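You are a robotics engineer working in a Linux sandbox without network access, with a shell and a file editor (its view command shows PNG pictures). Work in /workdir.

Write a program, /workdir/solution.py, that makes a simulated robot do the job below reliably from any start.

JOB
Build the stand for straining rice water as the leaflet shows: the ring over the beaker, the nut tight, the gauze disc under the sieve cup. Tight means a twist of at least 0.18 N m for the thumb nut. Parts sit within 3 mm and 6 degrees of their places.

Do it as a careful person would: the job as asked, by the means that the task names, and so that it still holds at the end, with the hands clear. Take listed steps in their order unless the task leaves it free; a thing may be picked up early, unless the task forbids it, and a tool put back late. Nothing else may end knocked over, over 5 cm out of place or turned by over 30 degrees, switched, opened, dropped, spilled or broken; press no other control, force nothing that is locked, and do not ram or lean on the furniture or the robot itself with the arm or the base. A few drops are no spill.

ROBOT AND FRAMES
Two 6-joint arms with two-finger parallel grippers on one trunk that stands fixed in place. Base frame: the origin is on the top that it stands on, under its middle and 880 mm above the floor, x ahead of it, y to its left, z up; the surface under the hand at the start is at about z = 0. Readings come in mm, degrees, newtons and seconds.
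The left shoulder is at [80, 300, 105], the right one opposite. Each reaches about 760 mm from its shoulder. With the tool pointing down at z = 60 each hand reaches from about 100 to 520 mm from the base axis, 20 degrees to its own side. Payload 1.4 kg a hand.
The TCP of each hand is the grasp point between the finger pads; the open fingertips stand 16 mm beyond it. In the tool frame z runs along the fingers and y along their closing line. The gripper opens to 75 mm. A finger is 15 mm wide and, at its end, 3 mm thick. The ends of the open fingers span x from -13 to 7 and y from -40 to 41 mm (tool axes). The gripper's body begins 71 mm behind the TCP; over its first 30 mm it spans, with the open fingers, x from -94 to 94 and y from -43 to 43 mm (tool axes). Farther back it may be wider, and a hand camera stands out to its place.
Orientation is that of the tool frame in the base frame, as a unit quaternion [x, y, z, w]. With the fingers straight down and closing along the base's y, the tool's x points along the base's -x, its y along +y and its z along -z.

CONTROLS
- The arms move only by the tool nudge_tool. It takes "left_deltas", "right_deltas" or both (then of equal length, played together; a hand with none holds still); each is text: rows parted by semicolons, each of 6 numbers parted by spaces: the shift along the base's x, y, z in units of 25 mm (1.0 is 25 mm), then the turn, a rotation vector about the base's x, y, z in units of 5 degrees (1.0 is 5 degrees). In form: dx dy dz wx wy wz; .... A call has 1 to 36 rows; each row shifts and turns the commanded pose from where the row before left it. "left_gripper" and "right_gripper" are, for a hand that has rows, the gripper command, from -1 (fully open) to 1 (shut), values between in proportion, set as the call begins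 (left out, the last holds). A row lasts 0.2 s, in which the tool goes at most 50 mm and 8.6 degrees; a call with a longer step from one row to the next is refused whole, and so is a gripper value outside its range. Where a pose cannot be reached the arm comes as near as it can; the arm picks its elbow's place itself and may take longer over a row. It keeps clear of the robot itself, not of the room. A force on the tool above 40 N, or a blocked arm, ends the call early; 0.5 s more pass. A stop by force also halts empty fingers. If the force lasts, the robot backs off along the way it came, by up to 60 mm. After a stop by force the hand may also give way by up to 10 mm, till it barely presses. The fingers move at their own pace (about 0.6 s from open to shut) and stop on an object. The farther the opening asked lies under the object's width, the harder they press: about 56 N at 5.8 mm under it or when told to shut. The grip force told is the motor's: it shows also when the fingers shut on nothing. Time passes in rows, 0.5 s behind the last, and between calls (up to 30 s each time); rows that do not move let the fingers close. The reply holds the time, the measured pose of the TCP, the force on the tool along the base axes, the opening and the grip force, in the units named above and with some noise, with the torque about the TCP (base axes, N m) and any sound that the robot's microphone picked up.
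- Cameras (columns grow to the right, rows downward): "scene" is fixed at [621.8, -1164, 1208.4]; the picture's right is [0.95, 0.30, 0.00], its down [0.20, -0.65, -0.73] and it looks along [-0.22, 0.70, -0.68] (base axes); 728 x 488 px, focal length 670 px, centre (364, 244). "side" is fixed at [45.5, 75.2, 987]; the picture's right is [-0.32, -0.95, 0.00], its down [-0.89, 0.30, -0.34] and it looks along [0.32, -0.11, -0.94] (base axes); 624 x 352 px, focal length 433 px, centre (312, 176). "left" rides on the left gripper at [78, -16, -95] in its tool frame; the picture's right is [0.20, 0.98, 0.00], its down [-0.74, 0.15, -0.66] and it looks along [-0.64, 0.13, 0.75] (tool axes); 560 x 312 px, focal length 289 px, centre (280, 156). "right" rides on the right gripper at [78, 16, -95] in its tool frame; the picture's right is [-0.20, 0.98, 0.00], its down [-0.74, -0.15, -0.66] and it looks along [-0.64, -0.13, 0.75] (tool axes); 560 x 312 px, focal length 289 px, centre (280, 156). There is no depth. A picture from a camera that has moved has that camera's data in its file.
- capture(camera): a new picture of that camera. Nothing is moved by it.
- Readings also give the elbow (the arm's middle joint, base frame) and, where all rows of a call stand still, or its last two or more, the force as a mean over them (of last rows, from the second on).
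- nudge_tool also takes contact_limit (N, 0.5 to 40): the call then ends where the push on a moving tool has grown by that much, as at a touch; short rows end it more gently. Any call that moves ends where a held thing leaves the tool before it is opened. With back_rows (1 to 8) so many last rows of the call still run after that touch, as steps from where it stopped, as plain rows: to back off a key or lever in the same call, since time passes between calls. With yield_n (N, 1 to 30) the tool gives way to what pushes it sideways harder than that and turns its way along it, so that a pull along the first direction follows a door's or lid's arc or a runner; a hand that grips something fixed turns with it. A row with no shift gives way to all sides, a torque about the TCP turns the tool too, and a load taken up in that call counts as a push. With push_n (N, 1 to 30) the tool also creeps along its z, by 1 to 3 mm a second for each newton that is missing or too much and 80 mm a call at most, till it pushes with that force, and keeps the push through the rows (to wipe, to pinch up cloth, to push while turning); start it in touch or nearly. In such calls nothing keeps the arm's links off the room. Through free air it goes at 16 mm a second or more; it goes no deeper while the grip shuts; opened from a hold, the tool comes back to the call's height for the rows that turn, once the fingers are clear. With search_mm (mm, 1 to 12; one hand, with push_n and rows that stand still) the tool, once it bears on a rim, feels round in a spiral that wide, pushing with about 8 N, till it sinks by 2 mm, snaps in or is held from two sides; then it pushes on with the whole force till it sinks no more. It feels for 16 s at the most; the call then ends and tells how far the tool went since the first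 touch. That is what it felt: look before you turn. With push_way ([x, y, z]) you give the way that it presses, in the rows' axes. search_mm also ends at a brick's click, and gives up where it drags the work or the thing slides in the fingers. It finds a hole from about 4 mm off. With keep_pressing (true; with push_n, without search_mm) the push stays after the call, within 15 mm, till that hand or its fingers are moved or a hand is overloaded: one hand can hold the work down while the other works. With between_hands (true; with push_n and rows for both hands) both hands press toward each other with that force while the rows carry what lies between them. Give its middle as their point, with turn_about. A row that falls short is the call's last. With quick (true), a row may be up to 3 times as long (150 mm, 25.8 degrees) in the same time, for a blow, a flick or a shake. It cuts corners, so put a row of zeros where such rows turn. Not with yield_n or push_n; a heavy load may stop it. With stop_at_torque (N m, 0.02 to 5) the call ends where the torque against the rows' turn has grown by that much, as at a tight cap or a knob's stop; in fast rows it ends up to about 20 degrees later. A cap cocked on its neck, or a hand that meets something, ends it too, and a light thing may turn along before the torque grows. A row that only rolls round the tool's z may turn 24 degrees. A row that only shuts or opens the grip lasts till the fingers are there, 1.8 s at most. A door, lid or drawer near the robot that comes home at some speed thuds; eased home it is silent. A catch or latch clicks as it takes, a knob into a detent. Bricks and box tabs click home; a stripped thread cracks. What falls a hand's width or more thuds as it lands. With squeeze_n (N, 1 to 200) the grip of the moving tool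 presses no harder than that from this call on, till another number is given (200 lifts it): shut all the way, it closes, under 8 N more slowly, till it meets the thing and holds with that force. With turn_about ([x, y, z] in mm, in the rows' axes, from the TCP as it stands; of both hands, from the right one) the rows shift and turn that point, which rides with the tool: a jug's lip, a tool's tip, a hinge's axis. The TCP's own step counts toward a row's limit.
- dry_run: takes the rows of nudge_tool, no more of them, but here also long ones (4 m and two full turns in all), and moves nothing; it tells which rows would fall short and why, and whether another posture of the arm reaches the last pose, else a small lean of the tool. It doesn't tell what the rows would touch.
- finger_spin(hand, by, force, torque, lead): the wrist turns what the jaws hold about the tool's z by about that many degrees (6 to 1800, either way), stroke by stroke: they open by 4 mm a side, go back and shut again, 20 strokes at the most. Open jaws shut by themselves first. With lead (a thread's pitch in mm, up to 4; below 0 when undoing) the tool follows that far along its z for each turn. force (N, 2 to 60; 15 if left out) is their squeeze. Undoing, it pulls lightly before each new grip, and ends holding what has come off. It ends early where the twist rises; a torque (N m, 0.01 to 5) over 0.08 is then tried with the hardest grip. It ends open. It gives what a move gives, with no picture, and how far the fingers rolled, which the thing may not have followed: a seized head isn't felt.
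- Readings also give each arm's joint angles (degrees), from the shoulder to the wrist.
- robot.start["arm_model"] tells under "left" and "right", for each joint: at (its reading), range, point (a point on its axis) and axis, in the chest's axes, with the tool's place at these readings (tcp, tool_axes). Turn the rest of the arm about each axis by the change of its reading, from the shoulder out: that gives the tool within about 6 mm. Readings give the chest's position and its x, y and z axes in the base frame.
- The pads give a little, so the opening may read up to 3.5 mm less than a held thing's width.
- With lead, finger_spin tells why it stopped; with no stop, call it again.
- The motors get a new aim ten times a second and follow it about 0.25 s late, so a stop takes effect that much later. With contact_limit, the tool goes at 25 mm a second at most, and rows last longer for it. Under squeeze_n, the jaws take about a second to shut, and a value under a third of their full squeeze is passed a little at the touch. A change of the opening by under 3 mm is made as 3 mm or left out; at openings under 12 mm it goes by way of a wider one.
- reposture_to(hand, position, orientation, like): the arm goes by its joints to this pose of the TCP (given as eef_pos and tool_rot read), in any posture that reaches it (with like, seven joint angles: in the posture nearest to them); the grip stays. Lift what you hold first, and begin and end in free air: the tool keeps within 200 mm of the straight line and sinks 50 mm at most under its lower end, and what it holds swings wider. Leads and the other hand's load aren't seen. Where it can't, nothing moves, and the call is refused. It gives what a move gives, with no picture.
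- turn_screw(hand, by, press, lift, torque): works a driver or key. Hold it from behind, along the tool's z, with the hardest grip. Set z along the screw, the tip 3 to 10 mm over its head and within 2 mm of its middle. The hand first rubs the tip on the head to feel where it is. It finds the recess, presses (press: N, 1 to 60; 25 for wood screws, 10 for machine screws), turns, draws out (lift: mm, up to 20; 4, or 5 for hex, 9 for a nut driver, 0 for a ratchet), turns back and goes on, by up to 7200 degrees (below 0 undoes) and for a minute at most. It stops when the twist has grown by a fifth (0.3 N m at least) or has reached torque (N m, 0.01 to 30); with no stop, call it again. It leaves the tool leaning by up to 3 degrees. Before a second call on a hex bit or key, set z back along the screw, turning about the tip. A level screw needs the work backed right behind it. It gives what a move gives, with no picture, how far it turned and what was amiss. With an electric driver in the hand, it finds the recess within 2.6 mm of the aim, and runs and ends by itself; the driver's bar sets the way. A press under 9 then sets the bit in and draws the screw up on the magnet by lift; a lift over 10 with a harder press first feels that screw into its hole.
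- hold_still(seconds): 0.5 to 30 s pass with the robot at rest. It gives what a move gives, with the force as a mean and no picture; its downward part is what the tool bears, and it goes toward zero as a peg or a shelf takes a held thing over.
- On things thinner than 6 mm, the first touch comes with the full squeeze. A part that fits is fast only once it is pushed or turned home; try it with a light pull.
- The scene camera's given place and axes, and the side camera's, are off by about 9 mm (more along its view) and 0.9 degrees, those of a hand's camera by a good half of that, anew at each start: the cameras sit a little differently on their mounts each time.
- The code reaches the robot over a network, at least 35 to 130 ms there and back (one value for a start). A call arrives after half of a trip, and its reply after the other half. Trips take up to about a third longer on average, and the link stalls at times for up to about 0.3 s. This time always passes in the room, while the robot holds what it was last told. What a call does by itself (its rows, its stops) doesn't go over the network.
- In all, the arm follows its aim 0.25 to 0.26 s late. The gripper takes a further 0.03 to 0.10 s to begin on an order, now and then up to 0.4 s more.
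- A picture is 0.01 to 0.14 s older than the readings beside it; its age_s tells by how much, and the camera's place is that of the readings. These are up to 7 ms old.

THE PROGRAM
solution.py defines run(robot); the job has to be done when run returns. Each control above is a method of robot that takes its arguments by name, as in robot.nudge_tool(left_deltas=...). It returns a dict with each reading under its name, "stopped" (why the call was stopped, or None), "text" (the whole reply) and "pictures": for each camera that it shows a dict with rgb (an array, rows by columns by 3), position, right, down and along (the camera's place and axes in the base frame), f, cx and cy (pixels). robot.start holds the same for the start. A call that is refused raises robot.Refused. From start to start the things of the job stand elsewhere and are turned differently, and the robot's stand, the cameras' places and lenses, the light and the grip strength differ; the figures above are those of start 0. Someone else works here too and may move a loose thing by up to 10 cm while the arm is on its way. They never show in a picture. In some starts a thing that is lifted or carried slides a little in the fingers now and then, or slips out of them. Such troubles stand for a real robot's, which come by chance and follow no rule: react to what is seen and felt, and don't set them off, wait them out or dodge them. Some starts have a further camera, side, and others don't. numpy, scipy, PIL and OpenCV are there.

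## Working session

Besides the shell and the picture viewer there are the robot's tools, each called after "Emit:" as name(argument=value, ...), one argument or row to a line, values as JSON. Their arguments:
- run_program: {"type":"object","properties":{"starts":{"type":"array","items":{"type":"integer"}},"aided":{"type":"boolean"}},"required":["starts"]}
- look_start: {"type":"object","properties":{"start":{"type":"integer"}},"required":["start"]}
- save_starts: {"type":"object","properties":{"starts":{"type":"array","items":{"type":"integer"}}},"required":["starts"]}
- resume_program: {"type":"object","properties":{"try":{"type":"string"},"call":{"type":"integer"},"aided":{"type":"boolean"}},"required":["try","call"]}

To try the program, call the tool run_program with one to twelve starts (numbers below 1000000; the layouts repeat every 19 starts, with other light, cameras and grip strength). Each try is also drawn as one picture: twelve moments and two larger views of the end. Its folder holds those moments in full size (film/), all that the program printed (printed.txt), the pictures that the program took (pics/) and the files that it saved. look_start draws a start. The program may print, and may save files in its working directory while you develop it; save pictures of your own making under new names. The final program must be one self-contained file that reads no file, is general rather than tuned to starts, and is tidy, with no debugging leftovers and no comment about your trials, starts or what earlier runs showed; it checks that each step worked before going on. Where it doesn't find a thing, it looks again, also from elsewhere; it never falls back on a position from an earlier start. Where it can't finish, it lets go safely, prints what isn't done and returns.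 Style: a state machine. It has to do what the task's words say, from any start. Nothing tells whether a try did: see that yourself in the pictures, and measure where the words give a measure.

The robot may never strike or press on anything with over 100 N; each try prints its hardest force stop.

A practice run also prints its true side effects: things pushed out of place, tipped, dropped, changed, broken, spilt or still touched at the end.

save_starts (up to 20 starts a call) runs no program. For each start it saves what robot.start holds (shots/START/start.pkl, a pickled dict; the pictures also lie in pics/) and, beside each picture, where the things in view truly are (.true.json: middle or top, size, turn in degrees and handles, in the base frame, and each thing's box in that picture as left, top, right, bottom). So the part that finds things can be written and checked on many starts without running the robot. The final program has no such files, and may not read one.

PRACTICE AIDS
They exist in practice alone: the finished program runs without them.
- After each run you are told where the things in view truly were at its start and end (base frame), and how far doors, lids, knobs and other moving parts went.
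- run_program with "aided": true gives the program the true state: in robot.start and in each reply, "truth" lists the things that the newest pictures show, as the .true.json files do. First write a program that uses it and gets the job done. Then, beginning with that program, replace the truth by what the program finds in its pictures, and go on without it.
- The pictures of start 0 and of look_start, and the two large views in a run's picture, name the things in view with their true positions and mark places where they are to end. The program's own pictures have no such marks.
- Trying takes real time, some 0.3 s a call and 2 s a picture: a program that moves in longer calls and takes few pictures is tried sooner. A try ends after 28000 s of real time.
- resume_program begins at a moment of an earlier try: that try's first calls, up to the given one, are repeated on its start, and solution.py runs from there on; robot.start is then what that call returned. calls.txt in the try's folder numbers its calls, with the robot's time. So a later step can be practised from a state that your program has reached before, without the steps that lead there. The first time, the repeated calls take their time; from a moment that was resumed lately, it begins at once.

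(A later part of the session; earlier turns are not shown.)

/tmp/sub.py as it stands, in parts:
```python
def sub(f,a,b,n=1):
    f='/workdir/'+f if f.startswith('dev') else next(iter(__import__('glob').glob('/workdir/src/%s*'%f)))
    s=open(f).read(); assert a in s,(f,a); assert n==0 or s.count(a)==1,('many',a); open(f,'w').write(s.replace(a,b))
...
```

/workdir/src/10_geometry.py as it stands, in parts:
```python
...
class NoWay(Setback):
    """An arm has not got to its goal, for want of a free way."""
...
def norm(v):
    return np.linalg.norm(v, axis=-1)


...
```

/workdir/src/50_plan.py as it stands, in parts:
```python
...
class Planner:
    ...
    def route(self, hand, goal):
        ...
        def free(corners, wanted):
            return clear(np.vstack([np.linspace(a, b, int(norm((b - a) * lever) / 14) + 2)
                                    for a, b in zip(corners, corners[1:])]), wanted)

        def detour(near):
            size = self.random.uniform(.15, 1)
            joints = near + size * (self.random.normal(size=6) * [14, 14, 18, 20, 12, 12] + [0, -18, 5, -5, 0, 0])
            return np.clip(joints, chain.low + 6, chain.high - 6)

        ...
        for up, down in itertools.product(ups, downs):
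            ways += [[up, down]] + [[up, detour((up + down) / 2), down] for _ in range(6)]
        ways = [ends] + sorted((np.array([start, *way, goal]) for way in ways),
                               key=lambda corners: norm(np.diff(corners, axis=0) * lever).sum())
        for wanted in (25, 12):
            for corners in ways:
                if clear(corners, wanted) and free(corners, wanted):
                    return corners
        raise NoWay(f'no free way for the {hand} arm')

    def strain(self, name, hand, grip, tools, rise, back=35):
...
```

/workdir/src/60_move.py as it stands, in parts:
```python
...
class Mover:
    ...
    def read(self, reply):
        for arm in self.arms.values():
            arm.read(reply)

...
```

```bash
cd /workdir && cat src/20_things.py; cat dev/hook.py; cat dev/rt.py; cat dev/cp.py; cat build.py
```

```text
# ------------------------------------------------------------------------------------------------------ things

BOARD_HALF, BOARD_TOP, BOARD_COLOUR = (150, 210), 12, np.array([.87, 1, 1.11])
UPRIGHT, ON_SIDE, INVERTED = turn([0, 0, 0]), turn([0, 90, 0]), turn([0, 180, 0])
BEARINGS = np.arange(0, 360, 15)


@dataclass(eq=False)
class Grip:
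    """A family of ways to hold a part, in the part's frame."""
    point: tuple            # between the pads; turns with the bearing about the part's axis
    bite: float             # how far the fingertips reach beyond that point
    width: float
    opening: float
    bearings: object
    pitches: object
    cost: float = 0

    def hold(self, yaw, pitch):
        return pose(place(yawed(yaw), self.point), aim(yaw, pitch)) @ pose((.5, 0, self.bite - FINGERTIP))


@dataclass
class Thing:
    mesh: Mesh
    colour: str
    bulk: list              # solids for collision checks
    home: object = None     # where the board holds it
    lines: object = None    # printed lines (starts, ends) by which a clear thing is seen

    def facing(self, eye, outward=-1):
        """Which of the printed lines are seen squarely enough to show, and face the eye by at least so much."""
        sights = unit(eye - self.lines[0])
        return (abs(sights[:, 2]) < .85) & ((sights * unit(self.lines[0] * [1, 1, 0])).sum(1) >= outward)


@dataclass
class Part(Thing):
    base: str = ''          # the thing that it is put on
    seat: tuple = ()        # its place on that thing
    headings: object = ()   # the ways that it may be turned there; none for a round part
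    key: float = 0          # the level of the part that meets the guide of its place
    entry: float = 0        # height over its place at which it does so
    stages: tuple = ()      # heights over its place at which it is lined up; it comes in at the first
    draw: float = 25        # how far it is lifted straight from where it lies
    slack: float = 1        # sideways error that its guide takes up with ease
    push: float = 5         # N
    squeeze: float = 30     # N
    threaded: bool = False
    grips: tuple = ()
    rests: tuple = (UPRIGHT,)       # its axes in each way that it can lie on a flat top

    def grounded(self, lies):
        """The poses with these axes in which the part touches the ground, with its middle over the origin."""
        T = pose(R=lies)
        T[:, :2, 3] = -place(T, self.mesh.centre[2] * Z)[:, :2]
        T[:, 2, 3] = -place(T, self.mesh.corners)[..., 2].min(1)
        return T

    def lies(self, rest):
        """The poses of a rest at all bearings that make a difference."""
        yaws = BEARINGS if len(self.headings) or abs(rest[2, 2]) < .9 else [0]
        return self.grounded(turn(np.outer(yaws, Z)) @ rest)

    def leanings(self, rest, count=150):
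        """Poses spread evenly over all the ways in which the part may lean from a rest."""
        size, way, yaw = (np.outer(np.arange(count) + .5, [.8192, .6710, .5497]) % 1).T
        leans = np.c_[np.cos(2 * np.pi * way), np.sin(2 * np.pi * way), 0 * way] * 50 * np.sqrt(size)[:, None]
        return self.grounded(turn(np.outer(360 * yaw, Z)) @ turn(leans) @ rest)


def hoops(*rings):
    starts = [circle(radius, z, 48) for radius, z in rings]
    return np.array([np.vstack(starts), np.vstack([np.roll(ring, -1, 0) for ring in starts])])


FIXTURES = {
    'board': Thing(Mesh(box(-150, 150, -210, 210, 0, 12)), 'slate', [Block((-150, -210, 0), (150, 210, 12))], pose()),
    'foot': Thing(
        Mesh(slab((-45, 45, -75, 75, 0), (-45, 45, -75, 75, 12.6), (-43.6, 43.6, -73.6, 73.6, 14)),
             lathe([(19, 14), (18, 14), (18, 56), (13.4, 56), (11.4, 53), (11.4, 14)], (0, 46), 4),
             lathe([(34, 14), (33, 14), (33, 22), (28.75, 22), (26.75, 19), (26.75, 14), (26, 14)], (0, -28))),
        'crimson', [Block((-45, -75, 0), (45, 75, 14)), Block((-18, 28, 0), (18, 64, 56)), rod(33, 0, 22, (0, -28))],
        pose((20, 0, 12))),
    'holder': Thing(Mesh(lathe([(20, 0), (20, 22), (12, 22), (12, 0)], sides=4)), 'wood',
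                    [Block((-20, -20, 0), (20, 20, 22))], pose((118, 40, 12))),
    'tripod': Thing(Mesh(lathe([(31, 47), (39, 47), (39, 58), (31, 58), (31, 47)])), 'wood',
                    [rod(40, 0, 58)], pose((105, 155, 12))),
    'peg': Thing(Mesh(lathe([(0, 0), (2.5, 0), (2.5, 7), (0, 7)], sides=12)), 'wood', [rod(4, 0, 7)],
                 pose((118, -45, 12))),
    'bars': Thing(Mesh(box(-11, 11, 38, 46, 0, 8), box(-37, 37, -42, -34, 0, 8)), 'wood',
                  [Block((-11, 38, 0), (11, 46, 8)), Block((-37, -42, 0), (37, -34, 8))], pose((-100, 0, 12))),
}

# Room kept free for what stands round the board: low things left and right, a shelf, the leaflet.
SURROUNDINGS = [
    (Block((-230, -520, 0), (200, -300, 95)), pose()),
    (Block((-50, -520, 0), (200, -226, 95)), pose()),
    (Block((-190, 208, 0), (0, 440, 24)), pose()),
    (Block((-150, 390, 215), (300, 700, 700)), pose()),
    (Block((0, -500, 0), (200, 500, 320)), pose((176, 0, 0), turn(28 * Y))),
]

CUP_BODY = Mesh(lathe([(0, 0), (37, 0), (42, 12), (42, 34), (0, 34)], sides=24))
CUP_HANDLE = loft([[(85.5, 5.4, z), (76, 10.5, z), (40, 10.5, z), (40, -10.5, z), (76, -10.5, z), (85.5, -5.4, z)]
                   for z in (25.5, 30.8)])

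PARTS = {
    'post': Part(
        Mesh(lathe([(0, 0), (11, 0), (11, 127), (6.75, 127), (6.75, 144), (5.5, 146), (0, 146)], sides=4),
             lathe([(2.8, 146), (2.8, 158), (0, 158)], sides=16)),
        'brown', [Block((-11, -11, 0), (11, 11, 127)), rod(8, 127, 146), rod(3, 146, 158)], pose((118, 40, 12)),
        base='foot', seat=(0, 46, 14), headings=range(0, 360, 90), entry=42, stages=(66, 48),
        draw=40, slack=1, push=8, squeeze=45,
        grips=(Grip((0, 0, 100), 16, 22, 56, range(0, 360, 90), range(10, 70, 5)),
               Grip((0, 0, 90), 7, 22, 50, range(0, 360, 90), range(40, 145, 10), 1)),
        rests=(UPRIGHT, ON_SIDE)),
    'beaker': Part(
        Mesh(lathe([(0, 0), (25.7, 0), (28.5, 85), (27.3, 85), (24.5, 3), (0, 3)])), 'line', [rod(28.5, 0, 85)],
        lines=hoops((26.25, 16.25), (26.75, 32.25), (27.25, 48.25), (27.75, 64.25)),
        base='foot', seat=(0, -28, 14), entry=8, stages=(32, 14), draw=30, slack=1.2, push=3, squeeze=15,
        grips=(Grip((0, 0, 62), 13, 55, 75, BEARINGS, range(10, 95, 5)),
               Grip((0, 0, 50), 13, 54, 75, BEARINGS, [*range(-115, -40, 10), *range(95, 120, 10)], 1)),
        rests=(UPRIGHT, turn([0, 88.1, 0]))),
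    'ring': Part(
        Mesh(lathe([(7, 0), (14, 0), (14, 20), (7, 20), (7, 0)], sides=4), box(-9, 9, -37.5, -13.5, 0, 10),
             lathe([(30.7, 0), (39, 0), (39, 10), (32.7, 10), (30.7, 8), (30.7, 0)], (0, -74))),
        'pale', [Block((-14, -14, 0), (14, 14, 20)), Block((-9, -40, 0), (9, 0, 10)),
                 Tube((30.7, 39), (0, 10), (0, -74))], pose((-100, 49.5, 20)),
        base='post', seat=(0, 0, 127), headings=(0,), entry=19, stages=(50, 38, 24),
        draw=30, slack=.6, push=6, squeeze=50,
        grips=(Grip((0, 0, 17.5), 4, 28, 48, (0, 180), range(0, 60, 5)),
               Grip((0, 0, 11), 8, 28, 50, (90, 270), range(0, 60, 5)))),
    'nut': Part(
        Mesh(lathe([(3, 8), (3, 0), (9.7, 0), (9.7, 4), (13, 4), (13.8, 5), (13.8, 15), (13, 16), (3, 16), (3, 8)])),
        'gold', [rod(14, 0, 16)],
        base='post', seat=(0, 0, 147), entry=11, stages=(32, 16), slack=.5, push=3, squeeze=30, threaded=True,
        grips=(Grip((0, 0, 11), 5, 28, 48, BEARINGS, range(0, 95, 5)),
               Grip((0, 0, 10), 4, 28, 48, BEARINGS, [*range(-75, -40, 5), *range(105, 140, 5)], 1)),
        rests=(UPRIGHT, ON_SIDE, INVERTED)),
    'cone': Part(
        Mesh(lathe([(0, 0), (5, 0), (6, 18), (30, 48), (30, 56), (38.8, 56), (38.8, 92), (37, 92), (37, 58.5),
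                    (31, 58.5), (29, 50), (0, 20)])),
        'green', [Tube((37, 38.8), (56, 92)), rod(38.8, 56, 58.5), rod(30, 36, 56), rod(14, 0, 36)],
        pose((105, 155, 14)),
        base='ring', seat=(0, -74, -46), key=48, entry=8, stages=(72, 30, 14),
        draw=70, slack=1.2, push=3, squeeze=25,
        grips=(*(Grip((0, side * 37.7, 84), 9, 2, 26, BEARINGS, range(10, 80, 5)) for side in (1, -1)),
               Grip((0, 0, 12), 6, 11, 40, BEARINGS, range(90, 160, 10), 1)),
        rests=(turn([0, 59, 0]), ON_SIDE)),
    'disc': Part(
        Mesh(lathe([(0, 0), (34.4, 0), (34.4, 4.7), (28.8, 4.7), (28.8, 1), (6, 1), (6, 18), (0, 18)])),
        'pale', [rod(34.4, 0, 4.5), rod(6, 0, 18)],
        base='cone', seat=(0, 0, 58.5), entry=33.5, stages=(54, 39), slack=1.2, push=1.5, squeeze=25,
        grips=(Grip((0, 0, 13.5), 5, 12, 30, BEARINGS, range(0, 50, 5)),)),
    'cup': Part(
        Mesh(lathe([(0, 0), (33, 0), (36, 4), (36, 12), (41.3, 12), (41.3, 34), (38.8, 34), (38.8, 14.25),
                    (31.5, 14.25), (31.5, 2), (0, 2)]),
             CUP_HANDLE),
        'yellow', [Tube((38.8, 41.3), (12, 34)), rod(38, 0, 14.3), Block((40, -10.5, 25), (85.5, 10.5, 31))],
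        base='cone', seat=(0, 0, 80), headings=(-90,), entry=12, stages=(34, 17),
        slack=1, push=4, squeeze=35,
        grips=tuple(Grip((0, side * 39.9, 27), 8, 2.5, 26, BEARINGS, range(0, 65, 5)) for side in (1, -1))),
    'lid': Part(
        Mesh(lathe([(0, 0), (35, 0), (38, 3), (38, 7), (43, 7), (43, 10.7), (7.9, 12.7), (7.9, 31), (0, 31)])),
        'brown', [rod(43, 0, 12.7), rod(7.9, 0, 31)],
        base='cup', seat=(0, 0, 27), entry=7, stages=(28, 12), slack=1, push=4, squeeze=30,
        grips=(Grip((0, 0, 24), 8, 16, 40, BEARINGS, range(0, 65, 5)),)),
}
THINGS = {**FIXTURES, **PARTS}


def over_board(points, margin=0):
    return (abs(points[..., :2]) < np.add(BOARD_HALF, margin)).all(-1)


# ----------------------------------------------------------------------------------------------------- gripper

FINGERTIP = 16
# sections of a finger: z, least and greatest x, inner and outer y from the pad
FINGER = np.array([(-63, -93, 7, 4.3, 24.3), (-56, -90, 7, 3.8, 23), (-50, -65, 7.2, 3.4, 21.4),
                   (-12.7, -27, 7, 0, 6.4), (FINGERTIP, -5, 4.7, 0, 3.2)])
ROLL_AXIS = -43.5
PALM = Mesh(box(-92, 4, -44, 44, -86, -64), lathe([(0, -190), (30, -190), (30, -86), (0, -86)], (ROLL_AXIS, 0), 12))
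# spheres (x, y, z, radius) round the gripper's body and the camera with its bracket
PALM_BALLS = np.vstack([grid(np.linspace(-86, -2, 7), np.linspace(-38, 38, 6), [-72], [10]),
                        grid((-80, -8), (-30, 0, 30), [-88], [16]), grid([ROLL_AXIS], [0], (-115, -145, -175), [42]),
                        [(10, 0, -120, 28), (45, 0, -115, 30), (84, 0, -104, 40)]])
SPARE = .2      # share of their radii that the spheres can do without at a pinch


@functools.lru_cache(None)
def finger_mesh(opening):
    half = opening / 2
    return Mesh(slab(*[(x0, x1, half + y0, half + y1, z) for z, x0, x1, y0, y1 in FINGER]),
                slab(*[(x0, x1, -half - y1, -half - y0, z) for z, x0, x1, y0, y1 in FINGER]))


def finger_points(*openings):
    points = []
    for opening, z in itertools.product(openings, (-56, -47, -34, -22, -12, -3, 4, 10, FINGERTIP)):
        x0, x1, y0, y1 = (np.interp(z, FINGER[:, 0], FINGER[:, i]) for i in range(1, 5))
        points += [(x, side * (opening / 2 + y), z) for side in (1, -1)
                   for x, y in ((x0, y0), (x1, y0), (x0, y1), (x1, y1), ((x0 + x1) / 2, y1))]
    return np.array(points)


# ======================= development hook (not part of the final program)
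import pickle, time, traceback, copy
np.set_printoptions(precision=1, suppress=True, linewidth=220)
LOG = open('log.txt', 'w')
TRUTH, SNAPS, JOB, RATES = {}, [], [], []
TNAME = {'post': 'square post', 'cone': 'filter cone', 'lid': 'sieve lid', 'nut': 'thumb nut', 'disc': 'gauze disc', 'ring': 'ring arm', 'cup': 'sieve cup', 'beaker': 'measuring beaker', 'foot': 'stand foot'}
class Recorder:
    def __init__(self, robot):
        self.robot, self.start, self.Refused, self.calls, self.shots = robot, robot.start, robot.Refused, [], 0
        self.calls.append(('start', {}, robot.start)); self.truth(robot.start)
    def truth(self, r):
        t = r.get('truth')
        if t:
            for x in (t['things'] if isinstance(t, dict) else t): TRUTH[x['name']] = dict(x, call=len(self.calls))
    def __getattr__(self, name):
        def call(**kw):
            try: r = getattr(self.robot, name)(**kw)
            except self.Refused as e:
                self.calls.append((name, kw, str(e))); say('REFUSED', name, str(e)[:200]); raise
            slim = dict(r); slim['pictures'] = {k: {a: b for a, b in v.items() if a != 'rgb'} for k, v in (r.get('pictures') or {}).items()}
            self.shots += len(slim['pictures']); self.truth(r)
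            self.calls.append((name, kw, slim))
            if r.get('stopped'): say('STOPPED', r['stopped'])
            for line in r.get('text', '').splitlines():
                if 'sound' in line or 'heard' in line: say('SOUND', line)
            return r
        return call
def say(*a):
    print('%3d' % (len(JOB[0].robot.calls) - 1), *a, file=LOG); LOG.flush()
def wrap_method(cls, name, after, before=None):
    if not hasattr(cls, name): return
    old = getattr(cls, name)
    def new(self, *a, **k):
        if before: before(self, *a, **k)
        n = len(JOB[0].robot.calls); out = old(self, *a, **k); after(self, out, len(JOB[0].robot.calls) - n, *a, **k); return out
    new.__name__ = name; setattr(cls, name, new)
def p6(T): return np.r_[origin(T), rotvec(axes(T))]
POINTS = {}
def checkpoint(j):
    skip = ('robot', 'arms', 'belief', 'eyes', 'planner', 'mover', 'views', 'chain', 'plan', 'random')
    d = {k: {a: b for a, b in vars(o).items() if a not in skip} for k, o in dict(job=j, belief=j.belief, eyes=j.eyes, **j.arms).items()}
    d['belief']['covariance'] = d['belief']['covariance'].astype(np.float32)
    if j.plan: d['plan'] = dict(vars(j.plan), grip=next((n, i) for n in PARTS for i, g in enumerate(PARTS[n].grips) if g is j.plan.grip))
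    return pickle.dumps(d)
def resume(j, data):
    d = pickle.loads(data); d['belief']['covariance'] = d['belief']['covariance'].astype(float)
    for k, o in dict(job=j, belief=j.belief, eyes=j.eyes, **j.arms).items(): vars(o).update(d[k])
    if 'plan' in d: n, i = d['plan']['grip']; j.plan = Plan(**dict(d['plan'], grip=PARTS[n].grips[i]))
    for h in HANDS: j.eyes.views[h] = View(j.robot.start['pictures'][h])
def state_hook(name):
    old = getattr(Job, name)
    def new(self):
        POINTS[len(self.robot.calls) - 1] = (name, checkpoint(self))
        say('==', name, [self.name], 't=%s' % next((c[2]['t'] for c in self.robot.calls[::-1] if isinstance(c[2], dict) and 't' in c[2]), 0)); return old(self)
    new.__name__ = name; setattr(Job, name, new)
for _n in 'centre survey choose seek approach grasp lift carry align insert release check recover screw stroke tighten finish set_down review give_up advance withdraw abandon report'.split():
    if hasattr(Job, _n): state_hook(_n)
def versus(name):
    t, b = TRUTH.get(TNAME.get(name)), TRUTH.get('strainer parts board'); j = JOB[0]
    if not t or not b or name not in j.belief or t['call'] < len(j.robot.calls) - 3: return ''
    T = j.belief.pose(name); c = np.array(t['centre']) - np.array(b['centre']) * [1, 1, 0]
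    return 'TRUE %s t%s y%s err %s t%.0f' % (c, t['tilt'], t['yaw'], place(T, THINGS[name].mesh.centre) - c, tilt(T))
def snap(self, hands, focus=None, *a, **k):
    j = JOB[0]; b = self.belief
    SNAPS.append(dict(call=len(j.robot.calls), shot=j.robot.shots, hands=list(hands), focus=focus, args=(a, k), saved=b.save(), holders=dict(b.holders), seen_at=dict(b.seen_at),
                      arms={h: {k: copy.copy(v) for k, v in vars(a).items() if k != 'chain'} for h, a in self.arms.items()},
                      eyes={k: copy.copy(v) for k, v in vars(self).items() if k not in ('robot', 'arms', 'belief', 'views')}))
def after_look(self, out, n, hands, focus=None, *a, **k):
    j = JOB[0]; s = ''; SNAPS[-1]['after'] = self.belief.save(); SNAPS[-1]['truth'] = copy.deepcopy(TRUTH)
    if focus and focus in self.belief:
        if focus in self.belief.holders and j.plan and j.todo and focus == j.name:
            s = 'misfit %s slip %s' % (j.misfit(), gap(inverse(j.plan.hold), self.belief.values[focus]))
        else: s = 'at %s' % p6(self.belief.pose(focus))
    say('look', ''.join(h[0] for h in hands), focus, out, s, versus(focus), '|', ' '.join(RATES)); RATES.clear()
wrap_method(Eyes, 'look', after_look, snap)
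def after_fit(self, out, n, hands, names, *a, **k): RATES.append('%s=%.2f' % (names[0][:4] if len(names) == 1 else 'fix', out))
wrap_method(Eyes, 'fit', after_fit)
def after_rate(self, out, n, hands, name, *a, **k): RATES[-1] += '(%.1f)' % out
wrap_method(Eyes, 'rate', after_rate)
def after_search(self, out, n, hands, name, *a, **k):
    say('search', name, out, p6(self.belief.pose(name)) if name in self.belief else '', versus(name), '|', ' '.join(RATES[-6:])); RATES.clear()
wrap_method(Eyes, 'search', after_search)
def after_trim(self, out, n, hand, goal, key, tol, *a, **k):
    T = self.belief.pose(hand); say('trim', out, n, np.r_[place(T, key) - place(goal, key), gap(goal, T)[3:]])
wrap_method(Mover, 'trim', after_trim)
def after_line(self, out, n, hand, goal, *a, **k): say('line', hand[0], 'off', gap(goal, self.belief.pose(hand)), 'F', self.arms[hand].wrench[:3], 'w', self.arms[hand].width)
wrap_method(Mover, 'line', after_line)
def after_swing(self, out, n, hand, centre, angle, *a, **k):
    arm = self.arms[hand]
    with np.printoptions(precision=2): say('swing %.0f to %.1f' % (angle, bearing(self.belief.pose(hand))), 'tcp', place(self.belief.pose(hand), (0, 0, 11)) - centre, 'F', arm.wrench[:3].round(1), 'T', arm.wrench[3:], 'lag', arm.command - arm.reading, 'w', arm.width)
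wrap_method(Mover, 'swing', after_swing)
def after_push(self, out, n, hand, *a, **k):
    j = JOB[0]; say('dip/press', a[1:], j.misfit() if j.name in self.belief else '')
wrap_method(Mover, 'dip', after_push); wrap_method(Mover, 'press', after_push)
def after_jaws(self, out, n, hand, *a, **k): say('jaws', hand[0], a, self.arms[hand].width)
wrap_method(Mover, 'jaws', after_jaws)
def after_plan(self, p, n, name, seat, *a, **k):
    g = seat @ yawed(p.spin) if p.stop is None else p.stop
    say('plan', p.hand, 'pitch %.0f bearing %.0f > %.0f' % (tilt(p.hold @ pose(R=np.diag([-1, 1, -1.]))), bearing(self.belief.pose(name) @ p.hold), bearing(g @ p.hold)), '' if p.stop is None else 'STOP %s' % p6(p.stop))
wrap_method(Planner, 'plan', after_plan)
def after_route(self, out, n, hand, goal, *a, **k): say('route', hand[0], len(out), 'to', origin(self.tools(hand, goal)).round(), goal.round())
wrap_method(Planner, 'route', after_route)
def run(robot):
    rec = Recorder(robot); t0 = time.process_time(); state = None
    if 'RESUME' in globals():
        import base64, zlib
        rec.start, (state, data), TRUTH0 = pickle.loads(zlib.decompress(base64.b85decode(RESUME))); rec.calls[0] = ('start', {}, rec.start); TRUTH.update(TRUTH0)
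    job = Job(rec); JOB[:] = [job]
    try:
        if state: resume(job, data); job.mover.read(robot.start) if 't' in robot.start else None
        if 'setup' in globals(): setup(job)
        job.run(getattr(job, globals().get('STATE', state)) if state else job.survey)
    except Exception:
        print(traceback.format_exc()[-1200:])
    finally:
        print('calls', len(rec.calls), 'pictures', rec.shots, 'cpu %.0f' % (time.process_time() - t0))
        pickle.dump((rec.calls, SNAPS), open('calls.pkl', 'wb')); pickle.dump((rec.start, POINTS, TRUTH), open('points.pkl', 'wb')); LOG.close()

_adv = Job.advance
def advance(self):
    say('DONE', self.name, self.faults(self.name), versus(self.name)); return _adv(self)
Job.advance = advance
exec(open('/workdir/dev/cp.py').read())
import time
for run,call in (('026_start34',208),('026_start34',211),('026_start34',214),('026_start34',747),('026_start33',461),('025_start23',600),('025_start30',465),('025_start30',442)):
    j,st,k=at(run,call); n=j.name; p=j.plan; h=p.hand
    if n in j.belief.holders: goal=j.tool_for(raised(j.goal(),30 if p.stop is not None else PARTS[n].stages[0]))
    else: goal=backed(j.belief.pose(n)@p.hold,40)
    q,m=j.planner.solve(h,goal); d=j.planner.clearance(h); room=d(np.array([j.belief.joints(h),q]))
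    t=time.time()
    try: r=len(j.planner.route(h,q))
    except NoWay: r='none'
    print(run,call,st,n,h,j.belief.joints(h).round(),q.round(),np.sort(room,1)[:,:3].round().tolist(),np.argsort(room,1)[:,:3].tolist(),room.shape[1],r,'%.0fs'%(time.time()-t))
"""job at a checkpoint of a run"""
exec(open('/workdir/dev/show.py').read().split("if __name__")[0])
np.set_printoptions(precision=1,suppress=True,linewidth=200)
_h=open('/workdir/dev/hook.py').read(); exec(_h[_h.index('def resume('):_h.index('def state_hook')])
class Dummy:
    Refused=RuntimeError
def at(run,call,state=None):
    start,P,T=pickle.load(open('/workdir/runs/%s/points.pkl'%run,'rb')); r=Dummy(); r.start=start; j=Job(r)
    k=max(c for c in P if c<=call); resume(j,P[k][1]); return j,P[k][0],k
"""build.py [final] [from=RUN:CALL[:STATE]] [extra.py ...]"""
import glob,sys,pickle,zlib,base64,numpy as np
src=''.join(open(f).read() for f in sorted(glob.glob('/workdir/src/*.py')))
if 'final' not in sys.argv:
    src+=open('/workdir/dev/hook.py').read()
    for a in sys.argv[1:]:
        if a.startswith('from='):
            run,call,*state=a[5:].split(':'); run=sorted((glob.glob('/workdir/runs/%s'%run) or glob.glob('/workdir/runs/*%s*'%run)))[-1]
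            start,points,truth=pickle.load(open(run+'/points.pkl','rb')); start=dict(start)
            start['pictures']={h:dict(start['pictures'][h],rgb=0*start['pictures'][h]['rgb']) for h in('left','right')}
            src+='\nRESUME=%r\n'%base64.b85encode(zlib.compress(pickle.dumps((start,points[int(call)],{k:v for k,v in truth.items() if 'board' in k}))))
            if state: src+='STATE=%r\n'%state[0]
            print('resume',run,call,points[int(call)][0])
        else: src+='\n'+open(a).read()
open('/workdir/solution.py','w').write(src); compile(src,'solution.py','exec'); print(len(src.splitlines()),'lines')
```

```bash
cd /workdir && cat src/45_eyes.py; cat dev/sub.py
```

```text
class Eyes:
    """Takes pictures with the hand cameras and brings the belief into line with them."""

    def __init__(self, robot, arms, belief):
        self.robot, self.arms, self.belief = robot, arms, belief
        self.gains = {hand: np.ones(3) for hand in HANDS}
        self.views = {}
        self.loose = set(PARTS)

    def capture(self, hand):
        view = View(self.robot.capture(camera=hand)['pictures'][hand], self.gains[hand])
        self.belief.drift(hand)
        self.views[hand] = view
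        return view

    def view(self, camera):
        """A hand's newest picture, with the camera's place as it is now believed; or a picture that was kept."""
        if isinstance(camera, View):
            return camera
        view = self.views[camera]
        view.pose, view.sensitivity = self.belief.camera(camera)
        return view

    def keep(self, hand):
        """A hand's newest picture, for use after the hand has moved on."""
        view = copy.copy(self.view(hand))
        view.sensitivity, view.screens = 0, self.meshes()[hand]
        return view

    def bodies(self, *without, clear=False):
        return [body for name, bodies in self.meshes(clear).items() if name not in without for body in bodies]

    def meshes(self, clear=False):
        """All that hides other things, by name, with its pose; if asked, also what only veils them."""
        found = {name: [(thing.mesh, self.belief.pose(name))] for name, thing in THINGS.items()
                 if name in self.belief and (clear or thing.lines is None)}
        for hand, arm in self.arms.items():
            tool = self.belief.pose(hand)
            found[hand] = [(finger_mesh(round(arm.width)), tool), (PALM, tool)]
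        return found

    def measure(self, hands, names, spacing):
        """For each camera and body: outline points, and their sensitivity to the belief's variables."""
        meshes, bodies, traces = self.meshes(), self.bodies(), []
        for view in map(self.view, hands):
            for name in names:
                T, body = self.belief.body(name)
                thing = THINGS.get(name) or Thing(meshes[name][0][0], 'dark', [])
                if not view.may_show(thing.mesh, T):
                    continue
                eye = place(inverse(T), origin(view.pose))
                edges = [(*thing.mesh.outline(eye), thing.colour if thing.lines is None else 'clear')]
                if thing.lines is not None:
                    starts, ends = thing.lines[:, thing.facing(eye)]
                    edges.append((starts, ends, np.zeros(len(starts), bool), thing.colour))
                span = thing.mesh.radius * view.focal / norm(thing.mesh.centre - eye)
                for starts, ends, outer, colour in edges:
                    step = spacing * np.clip(span / 50, .5, 1.5) * (1.5 if colour == 'clear' else 1)
                    points, pixels, normals, outer = view.trace(place(T, starts), place(T, ends), outer, bodies, step)
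                    if len(points):
                        slopes = view.slopes(points, normals) @ (body - view.sensitivity)
                        traces.append((view, (pixels, normals, outer, colour), slopes))
        return traces

    def fit(self, hands, names, most=48):
        """Iterated Kalman update from the outlines of the named bodies; gives how well they match, from 0 to 1."""
        belief = self.belief
        spreads, directions = np.linalg.eigh(belief.covariance)
        root = directions * np.sqrt(np.maximum(spreads, 0))
        total, reach, rounds = np.zeros(belief.size), None, 2
        while rounds:
            traces = self.measure(hands, names, 4 if reach and reach < 10 else 7)
            if sum(len(slopes) for _, _, slopes in traces) < 8:
                return 0
            slopes = np.vstack([slopes for _, _, slopes in traces]) @ root
            reach = reach or int(np.clip(3.5 * np.percentile(norm(slopes), 90), 4, most))
            offsets, weights = map(np.vstack, zip(*[view.matches(*trace, reach) for view, trace, _ in traces]))
            strengths, basis = np.linalg.eigh(slopes.T @ slopes)
            basis = basis[:, strengths > min(.1, strengths[-1] / 2)]
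            scales = np.maximum(reach * np.array([.27, .18, .13, .09, .06]), .8)
            step, information = robust_fit(slopes @ basis, offsets, weights, -total @ basis,
                                           1 if reach <= 4 else min(reach ** 2 // 5 + 5, 300), scales)
            total += basis @ step
            belief.shift(root @ basis @ step)
            rounds -= reach <= 4
            reach = max(reach // 3, 4)
        shrink = root @ basis
        belief.covariance = belief.covariance - shrink @ (np.eye(len(step)) - np.linalg.inv(information)) @ shrink.T
        misses = offsets - (slopes @ basis @ step)[:, None]
        return (weights * np.exp(-.5 * misses ** 2)).max(1).mean()

    def agreement(self, hands, name, least=.2):
        """Share of the visible surface of a part that shows its colour; None where too little of it is in view."""
        part, T = PARTS[name], self.belief.pose(name)
        points = place(T, part.mesh.samples if part.lines is None else part.lines[0])
        others, shares = self.bodies(name, clear=True), []
        for view in map(self.view, hands):
            pixels, tint = view.pixels(points), view.tint(part.colour)
            visible = view.holds(pixels) & (view.depths(others, pixels) > view.local(points)[:, 2] - 1)
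            share = view.sample(tint, pixels[None])[0]
            if part.lines is not None:
                visible &= part.facing(place(inverse(T), origin(view.pose)), 0)
                share -= view.sample(tint, view.pixels(points + np.outer([-5, 5], T[:3, 2])[:, None])).mean(0)
            shares += list(share[visible])
        return np.mean(shares) if len(shares) > least * len(points) / (1 if part.lines is None else 2) else None

    def set_balance(self, hand):
        """Takes out the camera's colour cast, by the colour of the board."""
        view, points = self.view(hand), grid(range(-140, 141, 10), range(-200, 201, 10), [BOARD_TOP])
        pixels = view.pixels(points)
        free = view.holds(pixels) & (view.depths(self.bodies(), pixels) > view.local(points)[:, 2] - 1)
        if free.sum() > 100:
            colours = view.sample(view.raw, pixels[None])[0][free] + 1
            self.gains[hand] = np.clip(BOARD_COLOUR / np.median(colours / colours[:, 1:2], 0), .8, 1.25)
            view.balance(self.gains[hand])

    def find_fingers(self, hand):
        """Finds how a camera sits on its hand, from the open fingers in its first and in its newest picture."""
        belief, views = self.belief, [View(self.robot.start['pictures'][hand]), self.views[hand]]
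        before, fits = belief.save(), []
        for shift, order in itertools.product(grid((-8, 0, 8), (-4, 0, 4), (-10, 0, 10)), (views[::-1], views)):
            belief.restore(before)
            belief.values[hand, 'mount'] = pose(shift) @ belief.values[hand, 'mount']
            match = -norm(shift) / 300
            for view in order:
                self.views[hand] = view
                match += self.fit([hand], [hand])
            fits.append((match, belief.save()))
        belief.restore(max(fits, key=lambda fit: fit[0])[1])

    def find_board(self, hand, reach):
        """Finds the board in a camera's newest picture, so far from where it is expected, first by its colours."""
        view, belief = self.views[hand], self.belief
        before, expected = belief.save(), origin(inverse(belief.values['base']))
        belief.reset('base', pose(), np.zeros(6))
        view.pose = belief.camera(hand)[0]
        shifts = np.arange(-reach, reach + 1, 12)
        boards = grid(shifts, shifts, [0], range(-10, 11, 5))
        boards = yawed(boards[:, 3], boards[:, :3] + expected)
        patches = [('slate', .5, grid((-135, -70, 70, 135), (-195, -90, 90, 195), [BOARD_TOP])),
                   ('slate', -.5, grid((-175, 175), (-140, 0, 140), [0])),
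                   ('crimson', 1, place(FIXTURES['foot'].home, FIXTURES['foot'].mesh.samples[:32])),
                   ('green', .5, place(PARTS['cone'].home, PARTS['cone'].mesh.samples[:16])),
                   ('brown', .3, place(PARTS['post'].home, PARTS['post'].mesh.samples[:16]))]
        scores, fits = 0, []
        for colour, weight, points in patches:
            pixels = view.pixels(place(boards, points))
            scores += weight * (view.sample(view.tint(colour), pixels) * view.holds(pixels)).mean(1)
        landmarks = [name for name, thing in THINGS.items() if thing.home is not None]
        for _ in range(6):
            board = boards[np.argmax(scores)]
            scores[norm(origin(boards) - origin(board)) < reach / 4] = -1
            belief.reset('base', inverse(board), [20, 20, 2, .1, .1, 3])
            with belief.supposing({name: PARTS[name].home for name in landmarks if name in PARTS}):
                self.fit([hand], landmarks, 60)
                self.set_balance(hand)
                fits.append((self.fit([hand], landmarks), belief.camera(hand)[0], self.gains[hand]))
            belief.restore(before)
        match, camera, self.gains[hand] = max(fits, key=lambda fit: fit[0])
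        view.balance(self.gains[hand])
        if match < .35:
            return False
        belief.observe(hand, camera)
        self.fit([hand], list(FIXTURES))
        return True

    def colour_maps(self, hands, name):
        """For each picture: where it shows a part's colour that no other thing explains, and the others' depths."""
        part, maps = PARTS[name], []
        unlike = [other for other, thing in THINGS.items() if thing.colour != part.colour]
        for view in map(self.view, hands):
            explained = np.float32(view.depth_map(self.bodies(name, *unlike)) < FAR)
            tint = view.tint(part.colour) * (1 - cv2.dilate(explained, np.ones((5, 5))))
            if part.lines is not None:
                tint = cv2.GaussianBlur(cv2.dilate(tint, np.ones((3, 3))), (0, 0), 1)
            maps.append((view, tint, view.depth_map(self.bodies(name, 'board'))))
        return maps

    @staticmethod
    def likely_spots(maps, part, near):
        """The spots on the top, the board and the foot near which a part's colour shows."""
        spots = grid(np.arange(-300, 180, 4), np.arange(-280, 300, 4), [0])
        spots = spots if near is None else spots[norm(spots[:, :2] - near[:2]) < 130]
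        spots[:, 2] = BOARD_TOP * over_board(spots)
        spots[FIXTURES['foot'].bulk[0].distance(place(inverse(FIXTURES['foot'].home), spots)) <= 0, 2] += 14
        spots = spots[FIXTURES['holder'].bulk[0].distance(spots - origin(FIXTURES['holder'].home)) > 3]
        likely, levels = np.zeros(len(spots), bool), np.outer([min(part.mesh.centre[2], 20), part.mesh.centre[2] * 1.6], Z)
        for view, tint, _ in maps:
            pixels, haze = view.pixels(spots + levels[:, None]), cv2.blur(tint, (int(part.mesh.radius),) * 2)
            likely |= (view.holds(pixels, -15) & (view.sample(haze, pixels) > .06)).any(0)
        return spots[likely]

    def guesses(self, hands, name, near, leaning=False):
        """For each way that a loose part can lie, or else lean, the poses at which its colour is best matched."""
        part, maps, guesses = PARTS[name], self.colour_maps(hands, name), []
        spots, ways = self.likely_spots(maps, part, near), unit(circle(1, 0))
        inner = part.mesh.samples[:48] if part.lines is None else part.lines[0][::3]
        for lie in part.rests if len(spots) else ():
            lies, found = part.leanings(lie) if leaning else part.lies(lie), []
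            for T in lies:
                points = place(T, inner)
                halo = ways * ((place(T, part.mesh.corners) @ ways.T).max(0) + 9)[:, None] + Z * points[:, 2].mean()
                scores = self.coverage(maps, spots, points) - .6 * self.coverage(maps, spots, halo)
                for _ in range(1 if len(lies) > 1 else 4):
                    best = np.argmax(scores)
                    found.append((scores[best], pose(spots[best]) @ T))
                    scores[norm(spots - spots[best]) < (25 if part.lines is None else 7)] = -1
            found.sort(key=lambda guess: -guess[0])
            count = 12 if leaning else 4 if part.mesh.radius > 30 else 24
            guesses += [T for score, T in found[:count] if score > max(.1, found[0][0] / 2)]
        return guesses

    @staticmethod
    def coverage(maps, spots, points):
        hits, seen = 0, len(points) / 4
        points = spots[:, None] + points
        for view, tint, depth in maps:
            pixels = view.pixels(points)
            visible = view.holds(pixels) & (view.sample(depth, pixels) > view.local(points)[..., 2] - 10)
            hits, seen = hits + (view.sample(tint, pixels) * visible).sum(1), seen + visible.sum(1)
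        return hits / seen

    def rate(self, hands, name):
        """Fits a part and tells how sure that is; from 1 on it counts as seen."""
        match, share = self.fit(hands, [name]), self.agreement(hands, name)
        least = {'pale': (.3, .25), 'line': (.245, .25), 'gold': (.3, .3)}.get(PARTS[name].colour, (.33, .5))
        return 0 if share is None else min(match / least[0], 1.5 * share / least[1]) * min(share / least[1], 1)

    def adopt(self, hands, name, trials, least=1):
        """Tries poses for a part, each with a spread and a favour, and keeps the one that explains most, if any fits."""
        belief, top = self.belief, 0
        before = best = belief.save()
        for T, spread, favour in trials:
            belief.restore(before)
            belief.reset(name, T, spread)
            rating = self.rate(hands, name)
            if rating > max(least / favour, min(least, 1)):
                length = sum(len(slopes) for _, _, slopes in self.measure(hands, [name], 4))
                score = rating * length ** .6 * favour * (1 if tilt(T) < 45 else .87)
                if score > top:
                    top, best = score, belief.save()
        belief.restore(best)
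        return best is not before

    def search(self, hands, name, near=None, hints=(), least=1, leaning=False):
        """Looks for a part all over the pictures, or near a point; if asked, also leaning on something."""
        part = PARTS[name]
        trials = [(T, [3, 3, 6, 6, 6, 8], 1.1) for T in hints]
        trials += [(part.home, [1.5, 1.5, .5, 1, 1, 3], 1.3)] * (part.home is not None)
        for rank, T in enumerate(self.guesses(hands, name, near)):
            trials.append((T, [4, 4, .4, .4, .4, 8], 1))
            if hints and rank < 3:
                trials.append((raised(T, 4), [4, 4, 4, 12, 12, 8], .8))
            middle = place(T, part.mesh.centre)
            if tilt(T) < 45 and over_board(middle, part.mesh.radius) and not over_board(middle, -15):
                outward = np.sign(middle) * np.eye(3)[np.argmax(abs(middle[:2]) - BOARD_HALF)]
                overhanging = pose((*origin(T)[:2], BOARD_TOP), turn(15 * np.cross(Z, outward)) @ axes(T))
                trials.append((overhanging, [6, 6, 5, 8, 8, 8], .9))
        if leaning:
            askew = [moved(T, np.r_[5 * Z, lean]) for T in hints for lean in circle(18, 0, 6)]
            trials += [(T, [6, 6, 6, 9, 9, 9], .92) for T in askew + self.guesses(hands, name, near, True)]
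        found = self.adopt(hands, name, trials, least)
        if found and name == 'cup':
            self.find_handle(hands)
        return found

    def doubt(self, hands, name):
        """Tries whether a part is better explained by lying in another way."""
        before, T = self.belief.save(), self.belief.pose(name)
        self.search(hands, name, origin(T), [T], 1.25)
        if tilt(inverse(T) @ self.belief.pose(name)) < 10:
            self.belief.restore(before)

    def handle_areas(self, hands, angles):
        """For each turn of the cup, how much more yellow than other colours its handle would cover, in square mm."""
        T, areas = self.belief.pose('cup'), np.zeros(len(angles))
        handles = place(T @ yawed(angles), CUP_HANDLE.reshape(-1, 3))
        for view in map(self.view, hands):
            body = cv2.dilate(np.float32(view.depth_map([(CUP_BODY, T)]) < FAR), np.ones((5, 5)))
            votes = (2 * view.tint('yellow') - 1) * (1 - body)
            others = cv2.erode(view.depth_map(self.bodies('cup', *FIXTURES)), np.ones((5, 5)))
            for i, (pixels, depths) in enumerate(zip(view.pixels(handles), view.local(handles)[..., 2])):
                if depths.min() > 20:
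                    outline = cv2.convexHull(np.int32(pixels * 16))
                    covered = cv2.fillConvexPoly(np.zeros(votes.shape, np.uint8), outline, 1, shift=4) > 0
                    areas[i] += votes[covered & (others > depths.max())].sum() * (depths.mean() / view.focal) ** 2
        return areas

    def find_handle(self, hands):
        """Turns the cup's model to where its handle is; a small turn has to suit both the colour and the outline."""
        belief, angles = self.belief, wrap(np.arange(0, 360, 1.5))
        areas = self.handle_areas(hands, angles)
        gains = areas - areas[0] - np.where(abs(angles) < 15, 25, 350)
        if gains.max() > 0:
            before, angle = belief.save(), angles[np.argmax(gains)]
            needed = 1.03 * self.fit(hands, ['cup']) if abs(angle) < 15 else 0
            belief.restore(before)
            belief.values['cup'] = belief.values['cup'] @ yawed(angle)
            belief.widen('cup', 2 * np.r_[0, 0, 0, belief.values['cup'][:3, 2]])
            if self.fit(hands, ['cup']) < needed:
                belief.restore(before)

    def track(self, hands, name, spreads):
        """Follows a known part, trying ever wider spreads; the belief changes only where it is seen."""
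        belief, top = self.belief, .75
        before = best = belief.save()
        for spread in spreads:
            belief.restore(before)
            belief.widen(name, spread)
            rating = self.rate(hands, name)
            if rating > top:
                top, best = rating * 1.15, belief.save()
            if rating > 1.3:
                break
        belief.restore(best)
        return best is not before

    def follow(self, hands, name):
        """Finds a known part again: near where it was, or else farther off or swung round between the pads."""
        if name not in self.belief.holders:
            return self.track(hands, name, ([.7, .7, .2, .3, .3, 1], [3, 3, 2, 3, 3, 5])) or self.search(hands, name)
        swings = pose(10 * Z, turn(np.outer([-45, -30, -15, 15, 30, 45], Y))) @ pose(-10 * Z)
        return (self.track(hands, name, ([.4, .4, .4, .7, .7, .7], [3, 1, 3, 3, 8, 3], [8, 2, 8, 6, 20, 6]))
                or self.adopt(hands, name, [(T, [6, 2, 6, 4, 8, 4], 1) for T in swings @ self.belief.values[name]]))

    def register(self, hand):
        """Fits a camera to all that stands free; where that goes badly, it tries with more doubt of the arm."""
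        belief = self.belief
        names = [name for name in THINGS if name in belief and name not in belief.holders]
        before = belief.save()
        match = self.fit([hand], names)
        if match < .4:
            first = belief.save()
            belief.restore(before)
            belief.widen((hand, 'offset'), [.7, .5, .7, 1, 1, 1])
            if self.fit([hand], names, 60) < max(match + .1, .33):
                belief.restore(first)

    def look(self, hands, focus=None):
        """Takes pictures and updates the cameras and the parts.

        Tells whether the part in focus is seen, or None if its place is hidden.
        """
        belief = self.belief
        free = [name for name in PARTS if name in belief and name in self.loose and name not in belief.holders]
        for name in free:
            belief.widen(name, [.2, .2, .05, .05, .05, .3])
        for hand in hands:
            self.capture(hand)
            self.register(hand)
        for name in free:
            share = self.agreement(hands, name, .6)
            if name != focus and share is not None and share < .1:
                self.search(hands, name, origin(belief.pose(name)), least=1.4)
        seen = self.follow(hands, focus) if focus in belief and self.agreement(hands, focus) is not None else None
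        if 'cup' in belief and (self.agreement(hands, 'cup') or 0) > .5:
            self.find_handle(hands)
        return seen
def sub(f,a,b,n=1):
    f='/workdir/'+f if f.startswith('dev') else next(iter(__import__('glob').glob('/workdir/src/%s*'%f)))
    s=open(f).read(); assert a in s,(f,a); assert n==0 or s.count(a)==1,('many',a); open(f,'w').write(s.replace(a,b))
def cut(f,a,b,new):
    f='/workdir/'+f if f.startswith('dev') else next(iter(__import__('glob').glob('/workdir/src/%s*'%f)))
    s=open(f).read(); i=s.index(a); j=s.index(b,i+1) if b else len(s); open(f,'w').write(s[:i]+new+s[j:])
```

```bash
cd /workdir && export OMP_NUM_THREADS=1 OPENBLAS_NUM_THREADS=1 && cat > /tmp/e.py <<'EOF'
exec(open('/workdir/dev/sub.py').read())
sub('50',"""        raise NoWay(f'no free way for the {hand} arm')
""","""        trees = [[start]], [[goal]]     # ever more free ways that lead away from either end
        for i in range(1200):
            own, other = trees[i % 2], trees[1 - i % 2]
            way = own[self.random.integers(len(own))]
            way = way + [detour(way[-1], .04)]
            if free(way[-2:], 10):
                own.append(way)
                back = min(other, key=lambda back: norm((back[-1] - way[-1]) * lever))
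                if free([way[-1], back[-1]], 10):
                    return shortened((way + back[::-1])[::1 - i % 2 * 2])
        raise NoWay(f'no free way for the {hand} arm')
""")
sub('50',"""        def detour(near):
            size = self.random.uniform(.15, 1)
""","""        def shortened(corners):
            for i in range(len(corners) - 2, 0, -1):
                if free([corners[i - 1], corners[i + 1]], 10):
                    del corners[i]
            return np.array(corners)

        def detour(near, least=.15):
            size = self.random.uniform(least ** .5, 1) ** 2
""")
EOF
python3 /tmp/e.py && python3 build.py && time python3 dev/rt.py
```

```text
2356 lines
026_start34 208 recover nut right [ 33.  50.  51.  55.  72. -35.] [ 62.  33.  78.  39.  84. -10.] [[6.0, 9.0, 9.0], [30.0, 39.0, 42.0]] [[24, 21, 1], [9, 1, 8]] 37 4 13s
026_start34 211 recover nut right [ 33.  52.  42.  63.  72. -35.] [ 62.  33.  78.  39.  84. -10.] [[-2.0, 7.0, 20.0], [30.0, 39.0, 42.0]] [[24, 1, 21], [9, 1, 8]] 37 5 13s
026_start34 214 recover nut right [ 33.  55.  33.  71.  72. -35.] [ 62.  33.  78.  39.  84. -10.] [[-7.0, 4.0, 26.0], [30.0, 39.0, 42.0]] [[24, 1, 21], [9, 1, 8]] 37 5 14s
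026_start34 747 recover cup right [ 34.   5. 115.  30.  85.  -8.] [ 68.  47.  52.  53. 102.  23.] [[10.0, 11.0, 11.0], [7.0, 30.0, 36.0]] [[26, 27, 24], [34, 9, 1]] 35 4 10s
026_start33 461 recover disc right [61. 54. 43. 52. 91.  2.] [ 44.  25.  49.  76.  81. -14.] [[8.0, 25.0, 25.0], [21.0, 25.0, 43.0]] [[1, 9, 3], [26, 1, 25]] 36 4 10s
025_start23 600 recover cup right [ 29.   2. 118.  32.  81. -15.] [ 68.  35.  71.  45. 100.  19.] [[11.0, 12.0, 12.0], [11.0, 30.0, 42.0]] [[26, 24, 27], [34, 9, 8]] 35 4 9s
025_start30 465 recover nut left [ 22.  34.  76.  49.  77. -31.] [23. 14. 66. 77. 88. -5.] [[-4.0, -3.0, 2.0], [21.0, 32.0, 33.0]] [[22, 18, 24], [20, 22, 19]] 37 none 41s
025_start30 442 approach nut left [ 20.  30.  60.  69.  75. -35.] [ 21.  32.  75.  53.  75. -35.] [[2.0, 15.0, 21.0], [-1.0, 0.0, 1.0]] [[24, 23, 22], [24, 22, 21]] 38 4 17s
real	2m7.336s
user	2m5.002s
sys	0m0.771s
```

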